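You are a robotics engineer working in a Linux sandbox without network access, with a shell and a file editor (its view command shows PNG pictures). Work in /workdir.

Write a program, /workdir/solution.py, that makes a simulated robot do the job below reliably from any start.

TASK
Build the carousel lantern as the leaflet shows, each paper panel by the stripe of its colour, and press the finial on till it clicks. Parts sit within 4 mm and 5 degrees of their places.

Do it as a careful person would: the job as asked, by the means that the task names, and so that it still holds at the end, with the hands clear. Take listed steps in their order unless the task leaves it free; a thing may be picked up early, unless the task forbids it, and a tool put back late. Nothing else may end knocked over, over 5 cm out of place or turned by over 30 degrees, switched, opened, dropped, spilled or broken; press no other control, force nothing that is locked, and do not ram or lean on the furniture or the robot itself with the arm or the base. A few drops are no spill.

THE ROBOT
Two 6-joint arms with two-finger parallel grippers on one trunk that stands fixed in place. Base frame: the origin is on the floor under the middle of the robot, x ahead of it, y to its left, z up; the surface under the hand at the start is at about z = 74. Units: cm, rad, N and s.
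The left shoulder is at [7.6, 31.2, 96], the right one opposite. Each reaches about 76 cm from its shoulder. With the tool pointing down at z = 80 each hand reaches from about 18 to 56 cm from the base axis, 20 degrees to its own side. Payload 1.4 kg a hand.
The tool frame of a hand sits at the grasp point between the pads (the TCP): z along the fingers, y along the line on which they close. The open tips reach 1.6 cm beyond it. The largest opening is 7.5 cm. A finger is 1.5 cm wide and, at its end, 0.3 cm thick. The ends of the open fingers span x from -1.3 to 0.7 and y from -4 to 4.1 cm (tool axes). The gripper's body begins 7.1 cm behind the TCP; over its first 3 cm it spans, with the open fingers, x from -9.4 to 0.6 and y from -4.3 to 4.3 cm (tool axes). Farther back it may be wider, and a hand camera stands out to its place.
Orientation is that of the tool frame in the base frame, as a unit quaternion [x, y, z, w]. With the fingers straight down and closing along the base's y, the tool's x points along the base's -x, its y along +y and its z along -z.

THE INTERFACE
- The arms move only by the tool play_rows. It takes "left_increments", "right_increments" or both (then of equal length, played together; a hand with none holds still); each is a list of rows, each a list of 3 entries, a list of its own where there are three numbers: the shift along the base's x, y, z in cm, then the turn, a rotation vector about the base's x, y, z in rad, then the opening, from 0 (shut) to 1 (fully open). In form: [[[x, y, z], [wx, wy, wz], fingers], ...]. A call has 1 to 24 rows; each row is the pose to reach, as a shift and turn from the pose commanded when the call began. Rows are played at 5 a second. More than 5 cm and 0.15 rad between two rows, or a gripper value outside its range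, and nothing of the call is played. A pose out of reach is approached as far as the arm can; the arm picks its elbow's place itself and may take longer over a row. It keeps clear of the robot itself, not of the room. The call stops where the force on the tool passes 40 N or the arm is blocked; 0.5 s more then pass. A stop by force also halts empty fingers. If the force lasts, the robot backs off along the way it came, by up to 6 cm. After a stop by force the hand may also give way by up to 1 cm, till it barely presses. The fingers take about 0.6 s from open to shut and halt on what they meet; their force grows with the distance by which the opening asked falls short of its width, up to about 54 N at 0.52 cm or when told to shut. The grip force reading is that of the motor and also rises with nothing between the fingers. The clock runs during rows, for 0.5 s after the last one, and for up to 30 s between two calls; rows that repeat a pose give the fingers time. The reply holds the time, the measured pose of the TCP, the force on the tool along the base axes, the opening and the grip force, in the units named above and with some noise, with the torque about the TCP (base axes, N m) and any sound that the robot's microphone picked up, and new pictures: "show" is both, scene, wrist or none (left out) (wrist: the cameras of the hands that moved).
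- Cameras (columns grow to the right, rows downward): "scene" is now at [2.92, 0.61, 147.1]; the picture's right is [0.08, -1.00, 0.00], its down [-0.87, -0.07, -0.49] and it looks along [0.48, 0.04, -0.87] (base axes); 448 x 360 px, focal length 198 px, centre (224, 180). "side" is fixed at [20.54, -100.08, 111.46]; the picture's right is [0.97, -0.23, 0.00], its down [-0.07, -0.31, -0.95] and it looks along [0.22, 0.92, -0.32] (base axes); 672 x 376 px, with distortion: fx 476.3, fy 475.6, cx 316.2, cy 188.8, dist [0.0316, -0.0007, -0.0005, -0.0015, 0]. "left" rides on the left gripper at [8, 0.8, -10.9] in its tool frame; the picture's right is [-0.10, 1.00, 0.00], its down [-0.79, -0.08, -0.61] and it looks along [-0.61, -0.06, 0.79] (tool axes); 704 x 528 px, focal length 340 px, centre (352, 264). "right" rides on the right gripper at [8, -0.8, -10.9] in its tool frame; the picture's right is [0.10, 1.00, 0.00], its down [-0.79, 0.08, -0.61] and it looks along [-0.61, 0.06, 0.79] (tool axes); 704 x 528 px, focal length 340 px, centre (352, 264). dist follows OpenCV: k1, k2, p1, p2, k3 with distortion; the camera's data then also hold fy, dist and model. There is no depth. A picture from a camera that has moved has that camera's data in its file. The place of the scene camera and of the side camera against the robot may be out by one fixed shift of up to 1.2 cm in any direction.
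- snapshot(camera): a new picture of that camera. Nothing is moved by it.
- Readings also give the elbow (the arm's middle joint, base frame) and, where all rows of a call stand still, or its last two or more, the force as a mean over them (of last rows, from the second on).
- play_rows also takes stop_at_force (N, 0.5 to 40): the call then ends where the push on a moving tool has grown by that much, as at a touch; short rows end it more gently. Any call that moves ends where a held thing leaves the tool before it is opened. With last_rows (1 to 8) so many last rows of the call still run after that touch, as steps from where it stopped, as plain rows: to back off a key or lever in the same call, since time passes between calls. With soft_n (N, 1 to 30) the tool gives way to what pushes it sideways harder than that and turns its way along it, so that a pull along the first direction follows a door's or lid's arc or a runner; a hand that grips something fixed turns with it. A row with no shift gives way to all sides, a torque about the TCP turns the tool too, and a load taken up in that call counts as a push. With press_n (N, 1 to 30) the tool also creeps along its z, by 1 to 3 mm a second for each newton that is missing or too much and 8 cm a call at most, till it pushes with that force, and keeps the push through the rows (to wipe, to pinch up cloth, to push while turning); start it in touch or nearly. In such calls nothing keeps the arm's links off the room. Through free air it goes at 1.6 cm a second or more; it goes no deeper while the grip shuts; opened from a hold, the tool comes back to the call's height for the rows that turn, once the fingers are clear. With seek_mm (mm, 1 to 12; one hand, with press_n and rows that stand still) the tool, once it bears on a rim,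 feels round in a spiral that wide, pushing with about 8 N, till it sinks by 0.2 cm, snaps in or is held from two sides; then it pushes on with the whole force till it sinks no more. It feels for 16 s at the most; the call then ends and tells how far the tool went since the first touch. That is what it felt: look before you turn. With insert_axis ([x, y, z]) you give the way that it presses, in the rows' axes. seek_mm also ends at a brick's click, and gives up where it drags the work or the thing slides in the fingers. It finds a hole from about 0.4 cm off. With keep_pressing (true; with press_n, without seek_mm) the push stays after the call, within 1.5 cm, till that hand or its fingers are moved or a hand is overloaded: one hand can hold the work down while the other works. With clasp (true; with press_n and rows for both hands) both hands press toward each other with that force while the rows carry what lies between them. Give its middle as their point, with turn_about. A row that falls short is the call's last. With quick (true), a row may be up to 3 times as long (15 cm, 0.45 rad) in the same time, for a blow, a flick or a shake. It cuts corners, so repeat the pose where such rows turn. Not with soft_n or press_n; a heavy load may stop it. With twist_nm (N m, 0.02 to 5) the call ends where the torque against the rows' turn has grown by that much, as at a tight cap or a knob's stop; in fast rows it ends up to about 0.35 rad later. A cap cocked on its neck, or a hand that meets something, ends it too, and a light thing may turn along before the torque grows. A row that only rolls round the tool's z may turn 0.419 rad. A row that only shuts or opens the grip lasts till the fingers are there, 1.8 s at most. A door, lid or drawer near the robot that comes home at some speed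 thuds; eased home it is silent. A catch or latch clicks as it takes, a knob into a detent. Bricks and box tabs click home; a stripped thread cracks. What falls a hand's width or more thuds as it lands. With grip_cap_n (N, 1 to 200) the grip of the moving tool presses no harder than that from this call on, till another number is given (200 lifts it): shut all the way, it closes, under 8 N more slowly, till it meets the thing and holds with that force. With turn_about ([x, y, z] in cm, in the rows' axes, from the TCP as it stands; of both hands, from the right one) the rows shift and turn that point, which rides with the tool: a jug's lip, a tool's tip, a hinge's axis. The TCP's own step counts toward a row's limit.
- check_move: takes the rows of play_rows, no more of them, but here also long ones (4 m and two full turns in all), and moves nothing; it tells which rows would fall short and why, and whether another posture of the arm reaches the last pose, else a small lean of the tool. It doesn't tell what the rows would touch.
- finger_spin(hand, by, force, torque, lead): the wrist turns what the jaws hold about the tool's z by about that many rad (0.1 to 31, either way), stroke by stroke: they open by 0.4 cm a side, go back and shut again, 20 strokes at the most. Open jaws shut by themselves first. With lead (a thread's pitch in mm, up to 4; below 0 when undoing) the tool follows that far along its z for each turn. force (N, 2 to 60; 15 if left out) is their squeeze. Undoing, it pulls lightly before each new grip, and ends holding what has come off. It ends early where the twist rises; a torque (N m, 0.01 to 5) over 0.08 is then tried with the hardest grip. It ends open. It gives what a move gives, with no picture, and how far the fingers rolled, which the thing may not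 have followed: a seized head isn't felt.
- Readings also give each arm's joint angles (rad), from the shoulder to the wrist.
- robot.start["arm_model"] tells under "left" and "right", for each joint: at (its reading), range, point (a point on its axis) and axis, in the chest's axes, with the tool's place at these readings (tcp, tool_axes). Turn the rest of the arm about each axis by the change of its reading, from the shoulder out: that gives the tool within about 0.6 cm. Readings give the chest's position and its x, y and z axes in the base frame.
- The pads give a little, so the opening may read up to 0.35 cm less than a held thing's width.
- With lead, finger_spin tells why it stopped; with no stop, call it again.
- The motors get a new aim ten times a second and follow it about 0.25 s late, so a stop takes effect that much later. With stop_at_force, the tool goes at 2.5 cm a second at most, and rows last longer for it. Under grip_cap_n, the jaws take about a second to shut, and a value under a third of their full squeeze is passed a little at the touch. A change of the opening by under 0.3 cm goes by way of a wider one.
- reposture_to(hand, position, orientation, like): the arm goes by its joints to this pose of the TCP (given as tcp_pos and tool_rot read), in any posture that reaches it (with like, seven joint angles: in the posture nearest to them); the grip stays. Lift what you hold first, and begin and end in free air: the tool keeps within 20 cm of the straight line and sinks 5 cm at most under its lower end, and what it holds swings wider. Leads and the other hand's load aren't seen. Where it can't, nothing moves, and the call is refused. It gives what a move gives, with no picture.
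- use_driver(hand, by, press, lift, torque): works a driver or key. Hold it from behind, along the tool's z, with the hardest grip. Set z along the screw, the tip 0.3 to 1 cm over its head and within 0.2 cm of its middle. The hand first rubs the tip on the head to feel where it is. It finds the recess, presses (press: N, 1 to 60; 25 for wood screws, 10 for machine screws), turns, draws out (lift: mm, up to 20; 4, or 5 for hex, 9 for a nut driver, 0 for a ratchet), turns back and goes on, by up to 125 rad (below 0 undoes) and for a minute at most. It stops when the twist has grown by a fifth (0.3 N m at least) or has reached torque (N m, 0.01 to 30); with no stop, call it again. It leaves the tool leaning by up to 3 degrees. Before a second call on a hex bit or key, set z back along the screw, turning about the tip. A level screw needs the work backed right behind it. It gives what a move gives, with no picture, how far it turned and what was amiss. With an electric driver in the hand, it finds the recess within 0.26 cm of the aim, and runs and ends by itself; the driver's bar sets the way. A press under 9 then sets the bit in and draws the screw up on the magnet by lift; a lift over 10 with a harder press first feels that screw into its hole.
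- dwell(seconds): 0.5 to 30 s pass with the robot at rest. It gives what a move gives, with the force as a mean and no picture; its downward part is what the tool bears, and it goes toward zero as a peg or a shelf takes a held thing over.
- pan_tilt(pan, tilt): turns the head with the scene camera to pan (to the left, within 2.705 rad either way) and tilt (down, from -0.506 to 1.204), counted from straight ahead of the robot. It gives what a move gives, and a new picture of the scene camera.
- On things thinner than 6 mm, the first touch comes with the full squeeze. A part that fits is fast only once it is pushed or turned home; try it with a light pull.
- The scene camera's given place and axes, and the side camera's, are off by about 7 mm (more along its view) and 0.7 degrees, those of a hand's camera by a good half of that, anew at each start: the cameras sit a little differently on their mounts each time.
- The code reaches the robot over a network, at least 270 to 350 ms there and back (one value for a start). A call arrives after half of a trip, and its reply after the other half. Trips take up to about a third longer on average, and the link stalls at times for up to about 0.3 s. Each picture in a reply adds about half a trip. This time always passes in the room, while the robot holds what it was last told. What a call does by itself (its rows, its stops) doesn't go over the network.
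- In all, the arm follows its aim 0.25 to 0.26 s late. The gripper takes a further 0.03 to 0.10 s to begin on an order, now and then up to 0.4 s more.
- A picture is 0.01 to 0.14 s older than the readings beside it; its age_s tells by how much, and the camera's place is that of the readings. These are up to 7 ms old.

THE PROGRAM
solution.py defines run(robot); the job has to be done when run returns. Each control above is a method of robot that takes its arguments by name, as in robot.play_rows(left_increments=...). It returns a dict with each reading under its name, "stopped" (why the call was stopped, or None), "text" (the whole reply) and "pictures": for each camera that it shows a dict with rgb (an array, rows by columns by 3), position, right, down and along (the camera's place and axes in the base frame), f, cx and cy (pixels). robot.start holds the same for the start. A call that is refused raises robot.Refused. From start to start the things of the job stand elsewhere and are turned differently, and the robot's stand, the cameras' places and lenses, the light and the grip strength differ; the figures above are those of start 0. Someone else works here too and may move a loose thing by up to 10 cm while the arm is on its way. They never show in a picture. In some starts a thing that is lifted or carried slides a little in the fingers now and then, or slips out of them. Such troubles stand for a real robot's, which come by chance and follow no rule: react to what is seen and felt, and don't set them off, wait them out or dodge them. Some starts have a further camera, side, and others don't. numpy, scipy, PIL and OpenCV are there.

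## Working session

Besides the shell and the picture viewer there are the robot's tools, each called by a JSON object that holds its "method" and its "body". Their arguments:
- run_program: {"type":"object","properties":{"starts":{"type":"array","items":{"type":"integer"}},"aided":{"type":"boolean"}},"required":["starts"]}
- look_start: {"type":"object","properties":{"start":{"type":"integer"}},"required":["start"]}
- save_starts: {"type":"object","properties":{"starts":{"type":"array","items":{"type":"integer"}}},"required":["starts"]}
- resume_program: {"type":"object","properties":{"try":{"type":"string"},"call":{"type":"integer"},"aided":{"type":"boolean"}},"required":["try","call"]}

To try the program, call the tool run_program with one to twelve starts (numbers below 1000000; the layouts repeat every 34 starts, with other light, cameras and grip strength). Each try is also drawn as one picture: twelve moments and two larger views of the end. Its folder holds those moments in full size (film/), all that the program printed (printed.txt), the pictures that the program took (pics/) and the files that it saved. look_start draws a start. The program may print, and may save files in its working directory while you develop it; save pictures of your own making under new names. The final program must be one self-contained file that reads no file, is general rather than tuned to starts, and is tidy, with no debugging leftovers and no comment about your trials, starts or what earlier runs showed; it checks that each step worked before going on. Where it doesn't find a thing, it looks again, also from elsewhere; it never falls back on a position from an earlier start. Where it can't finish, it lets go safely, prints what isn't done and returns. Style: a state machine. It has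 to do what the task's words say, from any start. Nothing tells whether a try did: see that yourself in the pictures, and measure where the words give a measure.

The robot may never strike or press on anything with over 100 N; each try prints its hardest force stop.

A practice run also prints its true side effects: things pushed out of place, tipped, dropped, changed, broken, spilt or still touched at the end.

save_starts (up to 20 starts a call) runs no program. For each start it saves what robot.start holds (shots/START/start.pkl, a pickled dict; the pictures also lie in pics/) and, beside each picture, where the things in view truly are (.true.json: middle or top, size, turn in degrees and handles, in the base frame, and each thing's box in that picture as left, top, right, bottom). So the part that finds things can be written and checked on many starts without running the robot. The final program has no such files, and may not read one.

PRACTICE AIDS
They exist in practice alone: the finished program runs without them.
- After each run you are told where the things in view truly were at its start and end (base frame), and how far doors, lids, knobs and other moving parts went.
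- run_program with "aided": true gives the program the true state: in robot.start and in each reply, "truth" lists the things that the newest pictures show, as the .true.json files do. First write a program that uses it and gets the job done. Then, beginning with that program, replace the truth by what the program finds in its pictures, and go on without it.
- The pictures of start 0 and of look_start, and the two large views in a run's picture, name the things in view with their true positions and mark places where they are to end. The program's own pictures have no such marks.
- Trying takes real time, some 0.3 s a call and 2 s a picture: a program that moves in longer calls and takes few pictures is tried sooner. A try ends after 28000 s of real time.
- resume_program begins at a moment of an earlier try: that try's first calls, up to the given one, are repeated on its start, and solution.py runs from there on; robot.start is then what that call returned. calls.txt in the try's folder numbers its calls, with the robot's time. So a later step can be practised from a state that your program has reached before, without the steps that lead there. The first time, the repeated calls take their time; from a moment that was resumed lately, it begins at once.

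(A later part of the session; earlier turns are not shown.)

```bash
cd /workdir; cat src/world.py src/vision.py
```

```text
# ---------------------------------------------------------------- the estimate of where everything is

STATE_SIZE = 210


class Body:
    """A thing with an uncertain pose, which rides with its parent."""

    def __init__(self, world, name, shape=None):
        self.name, self.shape = name, shape
        self.parent, self.local = None, None
        self.slots = world.reserve(self, 6)

    def pose(self):
        return self.local if self.parent is None else self.parent.pose() @ self.local

    def jacobian(self):
        J = np.zeros((6, STATE_SIZE)) if self.parent is None else self.parent.jacobian()
        J[:, self.slots] += adjoint(self.pose())
        return J

    def correct(self, step):
        if self.local is not None:
            self.local = self.local @ screw(step[self.slots])

    def rides_on(self, node):
        return self is node or self.parent is node or (isinstance(self.parent, Body) and self.parent.rides_on(node))


class World:
    """One Kalman filter over the errors of both arms, their cameras and all things."""

    def __init__(self):
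        self.covariance = np.zeros((STATE_SIZE, STATE_SIZE))
        self.nodes, self.arms, self.used = [], [], 0

    def reserve(self, node, size):
        self.nodes.append(node)
        self.used += size
        return slice(self.used - size, self.used)

    def things(self):
        return [n for n in self.nodes if isinstance(n, Body) and n.shape is not None and n.local is not None]

    def forget(self, slots):
        self.covariance[slots, :] = 0.0
        self.covariance[:, slots] = 0.0

    def put(self, body, local, sigma, parent=None, about=None):
        body.parent, body.local = parent, local
        self.forget(body.slots)
        self.loosen(body, sigma, about)

    def loosen(self, body, sigma, about=None):
        """Adds doubt about a pose: shifts and turns along the axes of `about`, or the body's own."""
        A = np.eye(6) if about is None else adjoint(inv(body.pose()) @ about)
        self.covariance[body.slots, body.slots] += (A * np.square(sigma)) @ A.T

    def attach(self, body, parent):
        """From now on the body rides with this parent; where it is stays as known."""
        F = np.eye(STATE_SIZE)
        F[body.slots] = self.sensitivity(parent, body)
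        body.local = body.pose() if parent is None else inv(parent.pose()) @ body.pose()
        body.parent = parent
        self.covariance = F @ self.covariance @ F.T

    @staticmethod
    def sensitivity(seen_from, body):
        J = body.jacobian() if seen_from is None else body.jacobian() - seen_from.jacobian()
        return adjoint(inv(body.pose())) @ J

    def doubt(self, seen_from, body):
        """The covariance of a body's pose against another node, in the body's axes."""
        H = self.sensitivity(seen_from, body)
        return H @ self.covariance @ H.T + np.diag([1e-6] * 3 + [1e-9] * 3)

    def measure(self, seen_from, body, seen, information, pull):
        """Takes in that the body was seen near the pose `seen`, with this information about it."""
        total = np.zeros(STATE_SIZE)
        for _ in range(3):
            H = self.sensitivity(seen_from, body)
            here = body.pose() if seen_from is None else inv(seen_from.pose()) @ body.pose()
            PH = self.covariance @ H.T
            gain = PH @ np.linalg.inv(np.eye(6) + information @ H @ PH)
            step = gain @ (pull + information @ (unscrew(inv(here) @ seen) + H @ total)) - total
            for node in self.nodes:
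                node.correct(step)
            total += step
        self.covariance -= gain @ information @ PH.T
        self.covariance = (self.covariance + self.covariance.T) / 2


class Solids:
    """The boxes and drums of some bodies, ready for tests of distance and of sight."""

    def __init__(self, placed):
        rows = [np.zeros((0, 16))]
        for shape, T in placed:
            back = inv(T)
            turn = np.tile(back[:3, :3].ravel(), (len(shape.solids), 1))
            rows.append(np.hstack([turn, back[:3, 3] - shape.solids[:, :3], shape.solids[:, 3:]]))
        rows = np.vstack(rows)
        self.turn, self.offset = rows[:, :9].reshape(-1, 3, 3), rows[:, 9:12, None]
        self.half, self.is_round = rows[:, 12:15, None], rows[:, 15] > 0

    def gap(self, balls):
        """The least room between these solids and some balls (x, y, z, radius)."""
        if len(self.half) == 0 or len(balls) == 0:
            return 99.0
        p = np.abs(self.turn @ balls[:, :3].T + self.offset)
        p[self.is_round, 0] = np.hypot(p[self.is_round, 0], p[self.is_round, 1])
        p[self.is_round, 1] = 0.0
        p -= self.half
        outside = np.sqrt(np.square(np.maximum(p, 0.0)).sum(1))
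        return float((outside + np.minimum(p.max(1), 0.0) - balls[:, 3]).min())

    def hide(self, points, eye, grow):
        p = self.turn @ points.T + self.offset
        d = self.turn @ (eye - points).T + 1e-9
        half = np.maximum(self.half + grow, 1e-3)
        near, far = (-half * np.sign(d) - p) / d, (half * np.sign(d) - p) / d
        p, d = p[self.is_round, :2], d[self.is_round, :2]
        a, b = (d * d).sum(1), (p * d).sum(1)
        root = b * b - a * ((p * p).sum(1) - half[self.is_round, 0] ** 2)
        root = np.sign(root) * np.sqrt(np.abs(root))
        near[self.is_round, 0], far[self.is_round, 0] = (-b - root) / a, (root - b) / a
        near, far = near.max(1), far.min(1)
        return ((near < far) & (far > 0.0) & (near < 1.0)).any(0)


def balls_hide(balls, points, eye, grow):
    rays = points - eye
    length = np.linalg.norm(rays, axis=1)
    centres = balls[:, :3] - eye
    along = np.clip(centres @ (rays / length[:, None]).T, 0.0, None)
    reach = np.minimum(along, length)
    apart = np.square(centres).sum(1)[:, None] - 2 * along * reach + reach * reach
    return (apart < np.square(balls[:, 3:] + grow)).any(0)


# ---------------------------------------------------------------- pictures

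def tone_match(hsv, tone):
    """How well (0 to 1) colours fit tones, given as rows of TONE_TABLE."""
    off = np.abs((hsv[..., 0] - tone[..., 0] + 180.0) % 360.0 - 180.0)
    fit = np.minimum((tone[..., 1] - off) / 6.0,
                     np.minimum(hsv[..., 1] - tone[..., 2], hsv[..., 2] - tone[..., 4]) / 0.1)
    fit = np.minimum(fit, np.minimum(tone[..., 3] - hsv[..., 1], tone[..., 5] - hsv[..., 2]) / 0.1)
    return np.clip(fit + 0.5, 0.0, 1.0)


def open_ended(table):
    table = table.copy()
    table[:, [2, 4]] -= table[:, [2, 4]] <= 0.0
    table[:, [3, 5]] += table[:, [3, 5]] >= 1.0
    return table


TONE_LIMITS = open_ended(TONE_TABLE)
LEAST_OUTLINE, SEARCH_REACH = 25.0, 40.0                      # pixels
UNNOTICED = np.array([0.08, 0.08, 0.08, 0.008, 0.008, 0.008])   # how far anything may have shifted unseen
SURPRISE = 25.0


def sample(image, uv, border=0.0):
    uv = uv.astype(np.float32)
    return cv2.remap(image, uv[..., 0], uv[..., 1], cv2.INTER_LINEAR, borderValue=border)


def camera_pose(data):
    axes = np.array([data["right"], data["down"], data["along"]], float).T
    return pose(data["position"], Rotation.from_matrix(axes).as_matrix())


class Picture:
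    """A picture, and the finding and measuring of things in it."""

    def __init__(self, world, camera, data, grey_part):
        self.world, self.camera = world, camera
        self.focal, self.centre = data["f"], np.array([data["cx"] - 0.5, data["cy"] - 0.5])
        rgb = np.asarray(data["rgb"], np.float32) / 255.0
        self.size = np.array(rgb.shape[1::-1])
        grey = self.project(apply(inv(camera.pose()), grey_part))
        cast = np.median(sample(rgb, np.clip(grey, 1, self.size - 2)[None])[0], 0) + 0.02
        burnt = np.clip((rgb.min(2, keepdims=True) - 0.85) / 0.1, 0.0, 1.0)
        self.rgb = rgb * (burnt + (1 - burnt) * np.clip(cast[1] / cast, 0.87, 1.15) ** 0.8).astype(np.float32)
        self.hsv = cv2.cvtColor(self.rgb, cv2.COLOR_RGB2HSV)
        self.maps = {}

    def project(self, points):
        return points[..., :2] / np.maximum(points[..., 2:], 0.5) * self.focal + self.centre

    def inside(self, uv, border=4):
        return ((uv > border) & (uv < self.size - 1 - border)).all(-1)

    def tone_map(self, tone, blur):
        key = (tone, round(blur, 1))
        if key not in self.maps:
            if (tone, 0) not in self.maps:
                self.maps[tone, 0] = tone_match(self.hsv, TONE_LIMITS[tone])
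            self.maps[key] = cv2.GaussianBlur(self.maps[tone, 0], (0, 0), max(blur, 0.3))
        return self.maps[key]

    def hidden(self, points, body):
        """Which of these points of a body the arms or other things hide."""
        eye = self.camera.pose()[:3, 3]
        others = Solids([(b.shape, b.pose()) for b in self.world.things() if b is not body])
        return others.hide(points, eye, 0.04) | self.behind_arms(points)

    def behind_arms(self, points):
        eye = self.camera.pose()[:3, 3]
        balls = np.vstack([arm.balls() for arm in self.world.arms])
        return balls_hide(balls[np.linalg.norm(balls[:, :3] - eye, axis=1) > balls[:, 3] + 2.5], points, eye, 0.15)

    # ---- the search by colour

    def colour_score(self, spots, poses, blur):
        """For many poses of a body in the camera's frame: how well its spots' colours fit (up to 1)."""
        uv = self.project(spots[:, :3] @ poses[:, :3, :3].transpose(0, 2, 1) + poses[:, None, :3, 3])
        score = np.zeros(len(poses))
        for tone in np.unique(spots[:, 3]).astype(int):
            some = spots[:, 3] == tone
            for k in range(0, len(poses), 30000):
                score[k:k + 30000] += sample(self.tone_map(tone, blur), uv[k:k + 30000, some], 0.1) @ spots[some, 4]
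        return score / np.maximum(spots[:, 4], 0.0).sum()

    def colour_fit(self, spots, seen, doubt):
        """The best fit by colour near a pose in the camera's frame, and its score."""
        root = np.linalg.cholesky(doubt)
        g = np.eye(3)[:2] @ seen[:3, :3] * self.focal / max(seen[2, 3], 5.0)
        rows = np.vstack([np.hstack([np.tile(v, (len(spots), 1)), np.cross(spots[:, :3], v)]) for v in g]) @ root
        spread = rows.T @ rows / len(rows)
        width = max(math.sqrt(np.trace(spread)) / 2, 1.0)
        tries = RANDOM.normal(size=(1500, 6)) * 1.3
        while True:
            twists = tries @ root.T
            poses = np.tile(np.eye(4), (len(tries), 1, 1))
            poses[:, :3, :3] = Rotation.from_rotvec(twists[:, 3:]).as_matrix()
            poses[:, :3, 3] = twists[:, :3] + np.cross(twists[:, 3:], twists[:, :3]) / 2
            poses = seen @ poses
            score = self.colour_score(spots, poses, min(width / 2, 6.0) if width > 1.0 else 0.5)
            order = np.argsort(0.004 * np.square(tries).sum(1) - score)
            if width <= 1.0:
                return poses[order[0]], float(score[order[0]])
            width /= 1.4
            jitter = np.linalg.cholesky(np.linalg.inv(4 * np.eye(6) + 3 * spread / width ** 2))
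            tries = np.repeat(tries[order[:25]], 24, 0) + RANDOM.normal(size=(600, 6)) @ jitter.T

    # ---- the measuring by edges

    def outline(self, body, seen):
        """The body's edge points that are in sight when it has this pose in the camera's frame."""
        eye = inv(seen)[:3, 3]
        edges = body.shape.edges(eye)
        points = apply(seen, edges[:, :3])
        edges = edges[self.inside(self.project(points)) & (points[:, 2] > 3.0)]
        edges = edges[~Solids([(body.shape, np.eye(4))]).hide(edges[:, :3], eye, -0.015)]
        return Outline(self, edges[~self.hidden(apply(self.camera.pose() @ seen, edges[:, :3]), body)], seen)

    def fit(self, body, prior, doubt):
        """The body's pose in the camera's frame by its edges, with the outline there; None if it is out of sight."""
        seen, search = prior, doubt
        outline = self.outline(body, seen)
        if outline.length() < LEAST_OUTLINE:
            return None
        if outline.spread(search) > SEARCH_REACH / 3 and len(body.shape.spots):
            spots = body.shape.spots[~self.behind_arms(apply(self.camera.pose() @ prior, body.shape.spots[:, :3]))]
            if np.maximum(spots[:, 4], 0.0).sum() > 3.0:
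                seen = self.colour_fit(spots, seen, doubt)[0]
                search = np.linalg.inv(np.linalg.inv(doubt) + outline.stiffness() / 3.0 ** 2)
                outline = self.outline(body, seen)
        for _ in range(2):
            if outline.length() >= LEAST_OUTLINE and outline.spread(search) > 1.0:
                seen = seen @ screw(outline.best_shift(search, SEARCH_REACH))
                search = np.linalg.inv(np.linalg.inv(search) + outline.stiffness() / 1.0 ** 2)
                outline = self.outline(body, seen)
        if outline.length() < LEAST_OUTLINE:
            return None
        firmness = np.linalg.inv(doubt)
        for width in (1.6, 1.2, 0.9, 0.7):
            information, pull, _ = outline.match(width)
            seen = seen @ screw(np.linalg.solve(information + firmness, pull + firmness @ unscrew(inv(seen) @ prior)))
            outline = Outline(self, outline.edges, seen)
        return seen, outline

    def locate(self, body, least=0.55, slack=UNNOTICED):
        """Measures a body where it is thought to be, give or take the slack, and updates the world with it.

        Gives True if it is there, False if it is not, and None where too little of it is in sight.
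        """
        prior = inv(self.camera.pose()) @ body.pose()
        doubt = self.world.doubt(self.camera, body)
        wide = doubt + np.diag(np.square(slack))
        fit = self.fit(body, prior, wide)
        if fit is None:
            return None
        seen, outline = fit
        information, pull, found = outline.match(0.7)
        told = information @ unscrew(inv(prior) @ seen) + pull
        jump = (np.linalg.solve(information + np.linalg.inv(wide), told)
                - np.linalg.solve(information + np.linalg.inv(doubt), told))
        has_moved = told @ jump > SURPRISE
        self.last = (found, told @ jump, outline.length())  #D
        if found < least + 0.1 * has_moved:
            return False
        if has_moved:
            self.world.covariance[body.slots, body.slots] += 4 * np.outer(jump, jump) + 0.1 * np.diag(np.square(slack))
        self.world.measure(self.camera, body, seen, information, pull)
        return True


class Outline:
    """Edge points as a picture shows them, and how they would move with the body."""

    def __init__(self, picture, edges, seen):
        self.picture, self.edges = picture, edges
        R, points = seen[:3, :3], apply(seen, edges[:, :3])
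        self.uv = picture.project(points)
        along = (picture.project(points + 0.01 * edges[:, 3:6] @ R.T) - self.uv) * 100.0
        self.step = np.linalg.norm(along, axis=1) + 1e-9
        self.along = along / self.step[:, None]
        self.normal = self.along[:, ::-1] * [-1.0, 1.0]
        inward = picture.project(points + 0.01 * edges[:, 6:9] @ R.T) - self.uv
        self.normal *= np.where((inward * self.normal).sum(1) < 0.0, -1.0, 1.0)[:, None]
        tilt = -(self.normal * points[:, :2]).sum(1) / points[:, 2]
        g = np.column_stack([self.normal, tilt]) @ R * (picture.focal / points[:, 2:])
        self.rows = np.hstack([g, np.cross(edges[:, :3], g)])
        self.number = edges[:, 10].astype(int)
        self.weight = np.minimum(self.step, 5.0) / np.maximum(self.crowd(), 1.0) ** 3

    def crowd(self):
        """More than 1 for points that lie too near to another edge to be told from it."""
        crowd = np.ones(len(self.uv))
        if len(self.uv):
            i, j = cKDTree(self.uv).query_pairs(5.0, output_type="ndarray").T
            close = ((self.number[i] != self.number[j]) & (np.abs((self.along[i] * self.along[j]).sum(1)) > 0.9)
                     & (np.abs(((self.uv[i] - self.uv[j]) * self.normal[i]).sum(1)) < 2.2))
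            crowd[i[close]] = crowd[j[close]] = 2.0
        return crowd

    def length(self):
        return float(self.weight.sum())

    def stiffness(self):
        return (self.rows.T * self.weight) @ self.rows / self.length()

    def spread(self, doubt):
        return math.sqrt(np.percentile(((self.rows @ doubt) * self.rows).sum(1), 90))

    def profiles(self, reach, step, some=slice(None)):
        """Across each edge point: offsets, the contrast there, and how much it looks like this edge."""
        pad = int(round(2.0 / step))
        count = int(math.ceil(reach / step))
        offsets = np.arange(-count - pad, count + pad + 1) * step
        uv = self.uv[some, None] + offsets[:, None] * self.normal[some, None]
        colours = sum(sample(self.picture.rgb, uv + shift * self.along[some, None]) for shift in (-1.2, 0, 1.2)) / 3
        rise = colours[:, pad + 1:len(offsets) - pad + 1] - colours[:, pad - 1:-pad - 1]
        contrast = np.linalg.norm(rise, axis=2) / (2 * step) * self.picture.inside(uv[:, pad:-pad], 1)
        tone = tone_match(cv2.cvtColor(colours[:, 2 * pad:], cv2.COLOR_RGB2HSV),
                          TONE_LIMITS[self.edges[some, 9].astype(int), None])
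        peak = contrast >= cv2.dilate(contrast, np.ones((1, 3), np.uint8))
        return offsets[pad:-pad], contrast, peak * contrast / (contrast + 0.03) * (0.3 + 0.7 * tone)

    def best_shift(self, doubt, reach):
        """The twist within this doubt that lays the outline best on the picture's edges."""
        some = np.unique(np.searchsorted(np.cumsum(self.weight), (np.arange(220) + 0.5) * self.length() / 220))
        root = np.linalg.cholesky(doubt)
        rows = self.rows[some] @ root
        width = min(self.spread(doubt), reach / 3)
        offsets, _, likeness = self.profiles(3.5 * width + 2.0, 1.0, some)
        likeness = np.square(likeness).astype(np.float32)
        spread = rows.T @ rows / len(rows)
        tries = np.vstack([np.zeros(6), RANDOM.normal(size=(2500, 6)) * 1.2])
        width = max(width / 2.5, 0.8)
        while True:
            span = int(2 * width) + 1
            padded = np.pad(likeness, ((0, 0), (span, span)))
            table = np.max([padded[:, k:k + len(offsets)] * math.exp(-0.5 * ((k - span) / width) ** 2)
                            for k in range(2 * span + 1)], 0)
            at = np.clip(np.rint(tries @ rows.T - offsets[0]).astype(int), 0, len(offsets) - 1)
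            score = table[np.arange(len(rows)), at].mean(1) - 0.004 * np.square(tries).sum(1)
            best = tries[np.argsort(-score)[:30]]
            if width <= 0.6:
                return root @ best[0]
            width /= 1.35
            jitter = np.linalg.cholesky(np.linalg.inv(4 * np.eye(6) + 2 * spread / width ** 2))
            tries = np.vstack([best, np.repeat(best, 25, 0) + RANDOM.normal(size=(750, 6)) @ jitter.T])

    def match(self, width):
        """What the nearest edges in the picture tell of the pose, and the share of points that have one."""
        offsets, contrast, likeness = self.profiles(2.5 * width + 0.5, 0.5)
        at = (likeness * np.exp(-0.5 * (offsets / (1.5 * width)) ** 2))[:, 1:-1].argmax(1) + 1
        k = np.arange(len(at))
        a, b, c = contrast[k, at - 1], contrast[k, at], contrast[k, at + 1]
        self.miss = offsets[at] + np.clip(0.25 * (a - c) / np.minimum(a - 2 * b + c, -1e-6), -0.3, 0.3)
        self.sure = np.clip((likeness[k, at] - 0.1) / 0.3, 0.0, 1.0)
        weight = self.weight * self.sure / (1 + (self.miss / (0.6 * width)) ** 2) ** 2 / (4.0 * 0.35 ** 2)
        rows = np.column_stack([self.rows, self.miss])
        shared = np.zeros((self.number.max() + 1, 7))
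        np.add.at(shared, self.number, rows * weight[:, None])
        total = (rows.T * weight) @ rows - (shared.T / (np.bincount(self.number, weight) + 1 / 0.25 ** 2)) @ shared
        found = float(self.weight @ (self.sure * (np.abs(self.miss) < 0.9))) / self.length()
        return total[:6, :6], total[:6, 6], found
```

```bash
cd /workdir; cat src/arm.py src/plan.py
```

```text
# ---------------------------------------------------------------- one arm

OPEN = 7.5
BACKLASH = np.array([3.6, 1.4, 0.4, 0.4, 1.9, 1.0]) * 1e-3
FRICTION = np.array([7.0, 21.0, 16.0, 14.0, 10.0, 9.0]) * 1e-3      # how far a joint trails its aim
JERK = np.array([1.8, 2.0, 2.5, 2.5, 2.5, 2.2]) * 1e-3              # how far it is off after a small step
SAG = np.array([0.9, 1.1, 4.5, 13.0]) * 1e-3
SLACK = 2e-3
BENDING = np.array([3.0, 2.5, 2.0, 3.0, 5.0, 2.0]) * 1e-3


def finger_balls():
    """Balls that fill a finger whose pad is the plane y = 0."""
    rows = []
    for z, radius in ((1.38, 0.22), (0.95, 0.22), (0.5, 0.25), (0.0, 0.25), (-0.5, 0.28), (-1.1, 0.35),
                      (-1.8, 0.5), (-2.7, 0.7), (-3.8, 0.95), (-5.0, 1.1), (-6.1, 1.15)):
        far = np.interp(z, (-5.1, -4.1, -1.8, 0.0, 1.6), (-9.5, -6.3, -3.2, -1.5, -0.6)) + radius
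        count = int((0.7 - radius - far) / (1.5 * radius)) + 2
        rows += [(x, radius, z, radius) for x in np.linspace(far, 0.7 - radius, count)]
    return np.array(rows)


FINGER_BALLS = finger_balls()
PALM_BALLS = np.array([(x, y, -8.4, 1.5) for x in (-0.9, -3.2, -5.6, -7.9) for y in (-3.2, -1.1, 1.1, 3.2)]
                      + [(-4.4, 0, -11.5, 3.2), (-4.4, 0, -14.5, 3.1), (-4.4, 0, -17.5, 3.1)]
                      + [(x, 0, -13.2 + 0.1 * x, 0.9) for x in (0.0, 1.7, 3.4, 5.1)])


def gravity_torques(hand, q):
    _, p, axes = chain(hand, q)
    centres = np.array([(p[1] + p[2]) / 2, (p[2] + p[3]) / 2, (p[3] + p[4]) / 2, p[4] - 5.3 * axes[5]])
    weights = np.array([1.5, 1.0, 0.45, 1.2]) * 0.0981
    levers = [weights[j - 1:] @ (centres[j - 1:] - p[j]) for j in range(1, 5)]
    return np.array([lever[0] * axis[1] - lever[1] * axis[0] for lever, axis in zip(levers, axes[1:])])


def moved_balls(T, balls):
    return np.column_stack([apply(T, balls[:, :3]), balls[:, 3]])


class Arm:
    """What an arm's readings mean, and how to aim it so that it truly arrives."""

    def __init__(self, rig, hand):
        self.rig, self.world, self.hand = rig, rig.world, hand
        self.world.arms.append(self)
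        self.mount = Body(self.world, hand + " mount")
        self.world.put(self.mount, pose(shoulder(hand)), [1.5, 1.5, 1.0, 0.007, 0.007, 0.0])
        self.slots = self.world.reserve(self, 22)
        self.errors = np.concatenate([np.zeros(6), SAG, BACKLASH, np.zeros(6)])
        sigma = np.concatenate([[0.025, 0.025, 0.025, 0.05, 0.04, 0.05], 0.4 * SAG + 4e-4,
                                0.25 * BACKLASH + 2e-4, [SLACK] * 6])
        self.world.covariance[self.slots, self.slots] = np.diag(sigma ** 2)
        self.camera = Body(self.world, hand + " camera")
        self.world.put(self.camera, camera_mount(hand), [0.25, 0.25, 0.6, 0.008, 0.008, 0.008], self)
        self.read = self.joints_in(rig.robot.start)
        self.aim = self.read.copy()
        self.play, self.lean = np.zeros(6), np.zeros(6)
        self.lag = np.column_stack([[0, -0.004, 0, 0, 0, 0], FRICTION])
        self.lag_doubt = np.array([np.diag([0.3 * f, 0.25 * f]) ** 2 for f in FRICTION])
        self.grip, self.opening, self.held = OPEN, OPEN, None
        self.refresh()
        self.world.measure(None, self, self.tool, np.diag([1.5, 1.5, 1.5, 0, 0, 0]), np.zeros(6))

    # ---- as a node of the world

    def basis(self, q, play):
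        G = np.zeros((6, 22))
        G[:, :6] = G[:, 16:] = np.eye(6)
        G[1:5, 6:10] = np.diag(gravity_torques(self.hand, q))
        G[:, 10:16] = -np.diag(play)
        return G

    def refresh(self):
        G = self.basis(self.read, self.play)
        self.joints = self.read + G @ self.errors
        self.offset = self.mount.local @ pose(-shoulder(self.hand))
        self.tool, points, axes = self.chain(self.joints)
        self.twists = np.vstack([np.cross(points, axes).T, axes.T]) @ G

    def chain(self, q):
        T, points, axes = chain(self.hand, q)
        return self.offset @ T, apply(self.offset, points), axes @ self.offset[:3, :3].T

    def tool_at(self, q):
        return self.offset @ forward(self.hand, q)

    def joints_for(self, tool):
        return inverse(self.hand, inv(self.offset) @ tool)

    def pose(self):
        return self.tool

    def jacobian(self):
        J = self.mount.jacobian()
        J[:, self.slots] = self.twists
        return J

    def correct(self, step):
        self.errors += step[self.slots]
        self.refresh()

    def hand_balls(self, opening):
        fingers = [(FINGER_BALLS + [0, opening / 2, 0, 0]) * [1, side, 1, 1] for side in (-1, 1)]
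        return np.vstack(fingers + [PALM_BALLS, [8.3, 0.8 * SIDE[self.hand], -12.2, 2.0]])

    def balls(self, q=None, local=None):
        """Balls that fill the arm, and those given in the tool's frame, with these joints."""
        T, p, axes = self.chain(self.joints if q is None else q)
        links = [(*(p[1] + share * (p[2] - p[1])), 4.5) for share in (0.5, 0.75, 1.0)]
        links += [(*(p[3] + share * (p[2] + 5.0 * UP - p[3])), 4.2) for share in (0.0, 0.2, 0.4, 0.6, 0.8, 1.0)]
        links.append((*(p[4] + 7.0 * axes[4] + 0.3 * (p[3] - p[4])), 4.6))
        return np.vstack([moved_balls(T, self.hand_balls(self.opening) if local is None else local), links])

    # ---- readings

    def joints_in(self, reply):
        """The joints as read, from all that a reply tells of them."""
        q = joints_from_reading(self.hand, reply[self.hand + "_joint angles"])
        T = forward(self.hand, q)
        turn = Rotation.from_quat(reply[self.hand + "_tool_rot"]).as_matrix()
        miss = np.concatenate([reply[self.hand + "_tcp_pos"] - T[:3, 3], rotvec(turn @ T[:3, :3].T)])
        trust = np.repeat([1 / 0.015, 1 / 0.0014], 3)
        J = jacobian(self.hand, q) * trust[:, None]
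        return q + np.linalg.solve(J.T @ J + np.eye(6) / 0.0012 ** 2, J.T @ (miss * trust))

    def note(self, read, play=None):
        """Takes in a new reading; what the model cannot explain fades as the arm moves on."""
        change = read - self.read
        self.play = np.clip(self.play + change / BACKLASH, -1, 1) if play is None else play
        keep = math.exp(-np.abs(change).max() / 0.3)
        slack = slice(self.slots.stop - 6, self.slots.stop)
        P = self.world.covariance
        P[slack] *= keep
        P[:, slack] *= keep
        P[slack, slack] += np.diag((1 - keep ** 2) * SLACK ** 2 + np.minimum(0.15 * np.abs(change), 5e-4) ** 2)
        self.errors[16:] *= keep
        self.read = read
        self.refresh()

    def learn_lag(self, moved):
        for j in np.flatnonzero(moved):
            h, P = np.array([1.0, self.lean[j]]), self.lag_doubt[j]
            gain = P @ h / (h @ P @ h + JERK[j] ** 2)
            miss = self.aim[j] - self.read[j] - h @ self.lag[j]
            self.lag[j] += gain * np.clip(miss, -FRICTION[j], FRICTION[j])
            self.lag_doubt[j] = P - np.outer(gain, h @ P)

    def lose_aim(self):
        """After a stop the robot holds where it is, which is known only to within the friction."""
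        self.aim = self.read.copy()
        self.lag_doubt[:, 0, 0] += FRICTION ** 2

    # ---- moving

    def send(self, aims, **options):
        """Plays rows that aim at these joints; false if the arm was stopped or fell short."""
        for k in range(0, len(aims), 24):
            start = forward(self.hand, self.aim)
            poses = [forward(self.hand, q) for q in aims[k:k + 24]]
            rows = [[(T[:3, 3] - start[:3, 3]).tolist(), rotvec(T[:3, :3] @ start[:3, :3].T).tolist(),
                     self.grip / OPEN] for T in poses]
            reply = self.rig.call("play_rows", **{self.hand + "_increments": rows}, **options)
            self.aim = aims[k:k + 24][-1].copy()
            self.reply = reply
            if reply["stopped"] or np.abs(self.aim - self.joints_in(reply)).max() > 0.25:
                self.note(self.joints_in(reply))
                self.lose_aim()
                return False
        return True

    def in_steps(self, aims):
        """The same aims, with rows put in between where one would be too long."""
        rows, last = [], self.aim
        for q in aims:
            A, B = forward(self.hand, last), forward(self.hand, q)
            count = int(max(distance(A, B) / 4.8, angle(A, B) / 0.144)) + 1
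            rows += [last + (q - last) * (k + 1) / count for k in range(count)]
            last = q
        return rows

    def follow(self, path, rest=1, free=True):
        """Takes the true joints along a path, a row for each point, leading each joint by its friction."""
        aims, last, play = [], self.joints, self.play.copy()
        edge, stretch = last.copy(), np.zeros(6)
        for q in path:
            going = np.abs(q - edge) > 0.0015
            lean = np.where(going, np.sign(q - edge), self.lean)
            stretch = np.where(lean == self.lean, stretch, 0.0) + np.abs(q - last)
            edge = np.where(going, q, edge)
            play, self.lean, last = np.where(going, lean, play), lean, q
            aims.append(q - self.basis(q, play) @ self.errors + self.lag[:, 0] + self.lag[:, 1] * lean)
        before = self.read
        if not self.send(self.in_steps(aims) + [aims[-1]] * rest):
            return False
        read = self.joints_in(self.reply)
        self.note(read, np.where(stretch > 0.012, play, np.clip(self.play + (read - before) / BACKLASH, -1, 1)))
        self.lag_doubt += np.diag([1.0, 0.5]) * (FRICTION[:, None, None] * 0.25) ** 2 * np.abs(read - before).max()
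        if free:
            self.learn_lag(stretch > 0.012)
        else:
            self.strained()
        return True

    def strained(self):
        """A push bends the arm in ways that its readings do not show."""
        slack = slice(self.slots.stop - 6, self.slots.stop)
        self.world.covariance[slack, slack] += np.diag(np.square(BENDING))

    def line(self, goal, step=1.0, start=None):
        """The joints along a straight way of the tool, or None if it leaves the arm's reach."""
        start = self.tool if start is None else start
        count = int(max(distance(start, goal) / step, angle(start, goal) / (0.04 * step))) + 1
        path = [self.joints_for(between(start, goal, (k + 1) / count)) for k in range(count)]
        return path if min(map(joint_margin, path)) > 0.0 else None

    def glide(self, goal, step=1.0, **options):
        path = self.line(goal, step)
        return path is not None and self.follow(path, **options)

    def nudge(self, change, free=True):
        """Moves some joints by small steps, and eases the push on the others so that they stay."""
        moving = np.abs(change) > 1e-5
        lean = np.where(moving, np.sign(change), self.lean)
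        aim = self.read + change + BACKLASH * (lean - self.play) + self.lag[:, 0] + self.lag[:, 1] * lean
        further = self.aim + lean * np.minimum(np.abs(change), 0.002)
        aim = np.where((lean == self.lean) & ((further - aim) * lean > 0), further, aim)
        ease = 0.6 * self.lag[:, 1]
        calm = self.read + self.lag[:, 0] + np.clip(self.aim - self.read - self.lag[:, 0], -ease, ease)
        self.lean = lean
        aim = np.where(moving, aim, calm)
        if not self.send(self.in_steps([(self.aim + aim) / 2, aim]) + [aim]):
            return False
        self.note(self.joints_in(self.reply))
        if free:
            self.learn_lag(moving)
        return True

    def miss(self, point, goal, tolerance):
        """How far a frame that rides on the tool is from its goal, and what each joint does about it."""
        here = self.tool @ point
        weigh = np.kron(np.eye(2), goal[:3, :3].T) / np.asarray(tolerance, float)[:, None]
        J = jacobian(self.hand, self.joints)
        J[:3] -= hat(here[:3, 3] - self.tool[:3, 3]) @ J[3:]
        return weigh @ np.concatenate([goal[:3, 3] - here[:3, 3], rotvec(goal[:3, :3] @ here[:3, :3].T)]), weigh @ J

    def settle(self, point, goal, tolerance, tries=8):
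        """Steps the joints that help most until the frame is within the tolerance (in the goal's axes)."""
        for _ in range(tries):
            error, J = self.miss(point, goal, tolerance)
            if np.abs(error).max() <= 1.0:
                return True
            best = None
            for used in itertools.product((0.0, 1.0), repeat=6):
                A = J * used
                change = np.linalg.solve(A.T @ A + np.eye(6) / 0.06 ** 2, A.T @ error)
                risk = np.square(A).sum(0) @ (JERK ** 2 + np.square(0.1 * change))
                cost = np.square(error - A @ change).sum() + risk + np.square(change / 0.06).sum()
                if any(used) and (best is None or cost < best[0]):
                    best = cost, change
            if not self.nudge(best[1]):
                return False
        return self.is_at(point, goal, tolerance)

    def is_at(self, point, goal, tolerance):
        return np.abs(self.miss(point, goal, tolerance)[0]).max() <= 1.0

    def fingers(self, width, force=None):
        """Opens or shuts the grip to this width, with the arm at rest."""
        self.grip = min(width, OPEN)
        options = {} if force is None else {"grip_cap_n": force}
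        if self.send([self.aim] * (4 if width == 0.0 else 2), **options):
            self.note(self.joints_in(self.reply))


class Rig:
    """The robot with its two arms and its cameras."""

    def __init__(self, robot):
        self.robot, self.world = robot, World()
        self.arms = [Arm(self, hand) for hand in HANDS]
        self.head = Body(self.world, "scene camera")
        self.heard = ""

    def call(self, name, **arguments):
        reply = getattr(self.robot, name)(**arguments)
        self.heard += " ".join(line for line in reply["text"].splitlines() if "click" in line)
        for arm in self.arms:
            arm.opening = float(reply[arm.hand + "_opening"])
            if arm.hand + "_increments" not in arguments:
                read = arm.joints_in(reply)
                if distance(forward(arm.hand, read), forward(arm.hand, arm.read)) > 0.06:
                    arm.note(read)
        return reply

    def other(self, arm):
        return self.arms[1 - self.arms.index(arm)]

    def look(self, arm):
        data = self.robot.snapshot(camera=arm.hand)["pictures"][arm.hand]
        read = inverse(arm.hand, camera_pose(data) @ inv(camera_mount(arm.hand)))
        if read is not None and np.abs(read - arm.read).max() < 0.05:
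            arm.note(read)
        rail = [(0.3, y, z) for y in np.linspace(-3, 3, 13) for z in (-7.6, -8.2, -8.8)]
        return Picture(self.world, arm.camera, data, apply(arm.tool, rail))

    def look_from_above(self):
        data = self.robot.snapshot(camera="scene")["pictures"]["scene"]
        self.world.put(self.head, camera_pose(data), [0.5, 0.5, 0.8, 0.012, 0.012, 0.012])
        slab = [(x, y, 86.0) for x in range(6, 15, 2) for y in range(-16, 17, 4)]
        return Picture(self.world, self.head, data, np.array(slab))


# ---------------------------------------------------------------- keeping clear of things

SAFE = 1.3
BACK_OFF = 4.0


def backed_off(tool, by=BACK_OFF):
    return tool @ pose((0, 0, -by))


def shape_balls(shape):
    """Balls that roughly fill a shape's solids."""
    rows = []
    for *centre, hx, hy, hz, is_round in shape.solids:
        half = np.array([hx, hy, hz])
        radius = max(half.min(), 0.2)
        spans = np.maximum(half - radius, 0.0)
        steps = [np.linspace(-s, s, int(math.ceil(2 * s / max(1.4 * radius, 1.2) - 0.01)) + 1) for s in spans]
        points = np.array(list(itertools.product(*steps)))
        if is_round:
            points[:, :2] *= np.minimum(1.0, spans[0] / (np.hypot(*points[:, :2].T) + 1e-9))[:, None]
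        rows.append(np.column_stack([points + centre, np.full(len(points), radius)]))
    return np.vstack(rows)


def balls_gap(a, b):
    return float((cdist(a[:, :3], b[:, :3]) - a[:, 3:] - b[:, 3]).min(initial=99.0))


class Room:
    """The room that one arm has, with a given opening of its grip and what it carries."""

    def __init__(self, arm, opening=None, load=None, ignore=(), partner=None, extra=()):
        self.arm = arm
        things = [b for b in arm.world.things() if not b.rides_on(arm) and b not in ignore]
        self.solids = Solids([(b.shape, b.pose()) for b in things] + list(extra))
        self.local = arm.hand_balls(arm.opening if opening is None else opening)
        self.local[:, 3] += np.clip(-0.07 * self.local[:, 2], 0.0, 0.5)
        if load is not None:
            self.local = np.vstack([self.local, moved_balls(load[1], shape_balls(load[0]))])
        self.partner = arm.rig.other(arm).balls() if partner is None else partner

    @classmethod
    def now(cls, arm, **options):
        return cls(arm, load=None if arm.held is None else (arm.held.shape, arm.held.local), **options)

    def gap(self, q):
        if joint_margin(q) < 0.02:
            return -9.0
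        balls = self.arm.balls(q, self.local)
        return min(self.solids.gap(balls), balls_gap(balls, self.partner) - 1.2)

    def gap_at(self, *tools):
        return min(self.gap(self.arm.joints_for(T)) for T in tools)

    def way_out(self, tool):
        """A pose straight behind this one where the hand has room, or as much as it gets."""
        best, best_gap = None, -math.inf
        for by in np.arange(BACK_OFF, 13.0):
            gap = self.gap_at(backed_off(tool, by))
            if gap > best_gap + 0.15:
                best, best_gap = backed_off(tool, by), gap
            if gap > SAFE + 0.2 or gap < best_gap - 0.3:
                break
        return best

    @staticmethod
    def span(a, b):
        """At most how far anything on the arm travels between two postures."""
        return float(np.linalg.norm((b - a) * [55, 55, 50, 36, 30, 16]))

    def is_free(self, a, b, ends):
        length, done = self.span(a, b), 0.0
        while done < length:
            q = a + (b - a) * done / length
            need = min([SAFE] + [gap - 0.2 + 0.04 * self.span(q, end) for end, gap in ends])
            gap = self.gap(q)
            if gap < need:
                return False
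            done += max(1.0, gap - 0.5)
        return True

    def route(self, start, goal):
        """Postures to go by in straight joint moves (two random trees that meet), or None."""
        ends = [(q, min(self.gap(q), SAFE)) for q in (start, goal)]
        if self.is_free(start, goal, ends):
            return [start, goal]
        trees = [[[start]], [[goal]]]
        for attempt in range(500):
            grown, waiting = trees[attempt % 2], trees[1 - attempt % 2]
            if attempt < 6:
                branch = grown[0]
                T = self.arm.tool_at(branch[0])
                q = self.arm.joints_for(shifted(T, (5 * UP, -6 * T[:3, 2], 10 * UP)[attempt // 2]))
            else:
                branch = grown[RANDOM.integers(len(grown))]
                q = branch[-1] + RANDOM.normal(size=6) * [0.2, 0.2, 0.25, 0.3, 0.25, 0.4] * RANDOM.uniform(0.2, 1.3)
            if self.gap(q) > min(SAFE, ends[attempt % 2][1]) and self.is_free(branch[-1], q, ends):
                grown.append(branch + [q])
                for far in sorted(waiting, key=lambda b: self.span(b[-1], q))[:3]:
                    if self.is_free(q, far[-1], ends):
                        way = grown[-1] + far[::-1]
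                        return self.shortened(way[::-1] if attempt % 2 else way, ends)
        return None

    def shortened(self, way, ends):
        for _ in range(3):
            k = 1
            while k < len(way) - 1:
                nearer = (way[k - 1] + 2 * way[k] + way[k + 1]) / 4
                if self.is_free(way[k - 1], way[k + 1], ends):
                    del way[k]
                    continue
                if self.is_free(way[k - 1], nearer, ends) and self.is_free(nearer, way[k + 1], ends):
                    way[k] = nearer
                k += 1
        return way

    def paced(self, way):
        """A point for each row along a route: slower near things, at corners and at the ends."""
        path = []
        for a, b in zip(way, way[1:]):
            A, B = self.arm.tool_at(a), self.arm.tool_at(b)
            length = max(distance(A, B), 0.6 * self.span(a, b), 32 * angle(A, B), 1e-3)
            done = 0.0
            while done < length:
                room = self.gap(a + (b - a) * done / length)
                done += min(4.3, 1.2 + 1.2 * max(room, 0.0), 1.5 + done, 0.8 + 0.55 * (length - done))
                path.append(a + (b - a) * min(done / length, 1.0))
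        return path


def viewpoint(hand, target, reach, azimuth, slant, offside):
    """The tool pose whose camera sees the target from this far, this much off the fingers' direction."""
    ray = np.array([math.sin(slant) * math.cos(azimuth), math.sin(slant) * math.sin(azimuth), -math.cos(slant)])
    R = down(azimuth, slant - offside)
    return pose(target - reach * ray - R @ camera_mount(hand)[:3, 3], R)


def strain(q):
    """A cost for postures near the joints' ends or with the arm stretched out."""
    margin = joint_margin(q)
    return math.inf if margin < 0.05 else 6.0 * max(0.0, 0.3 - margin) ** 2 / 0.09


def share_in_sight(arm, q, points, solids, partner):
    """The share of these points that the arm's camera would see from this posture."""
    camera = arm.tool_at(q) @ arm.camera.local
    seen, eye = apply(inv(camera), points), camera[:3, 3]
    balls = np.vstack([arm.balls(q), partner])
    balls = balls[np.linalg.norm(balls[:, :3] - eye, axis=1) > balls[:, 3] + 2.5]
    framed = (np.abs(seen[:, :2]) < seen[:, 2:] * [0.95, 0.7]).all(1)
    return float(np.mean(framed & ~balls_hide(balls, points, eye, 0.4) & ~solids.hide(points, eye, 0.0)))


def best_view(arm, points, reach, wish, through=(), partner=None, extra=()):
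    """A free posture from which the camera sees these points; `wish` prices its azimuth and slant."""
    room = Room.now(arm, partner=partner, extra=extra)
    solids = Solids([(b.shape, b.pose()) for b in arm.world.things() if b not in through])
    options = []
    for azimuth, slant in itertools.product(np.arange(-180, 180, 15) * DEGREE, np.arange(12, 85, 9) * DEGREE):
        price = wish(azimuth, slant)
        for scale, offside in itertools.product((0.85, 1.0, 1.2, 1.45, 1.8), (8, 22, 36)) if price < 12 else ():
            q = arm.joints_for(viewpoint(arm.hand, points.mean(0), scale * reach, azimuth, slant, offside * DEGREE))
            if strain(q) < math.inf:
                options.append((price + strain(q) + 3 * abs(math.log(scale)) + 0.01 * room.span(q, arm.joints), q))
    best, best_cost = None, math.inf
    for cost, q in sorted(options, key=lambda option: option[0]):
        if cost >= best_cost:
            break
        if room.gap(q) > SAFE + 0.4:
            cost += 8 * (1 - share_in_sight(arm, q, points, solids, room.partner))
            if cost < best_cost:
                best, best_cost = q, cost
    return best


def liking(azimuth=None, slant=45 * DEGREE, weight=1.0):
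    """A wish for views from about this direction."""
    def price(a, s):
        off = 0.0 if azimuth is None else wrap(a - azimuth)
        return weight * (np.square(off / 0.5) + np.square((s - slant) / 0.3))
    return price
```

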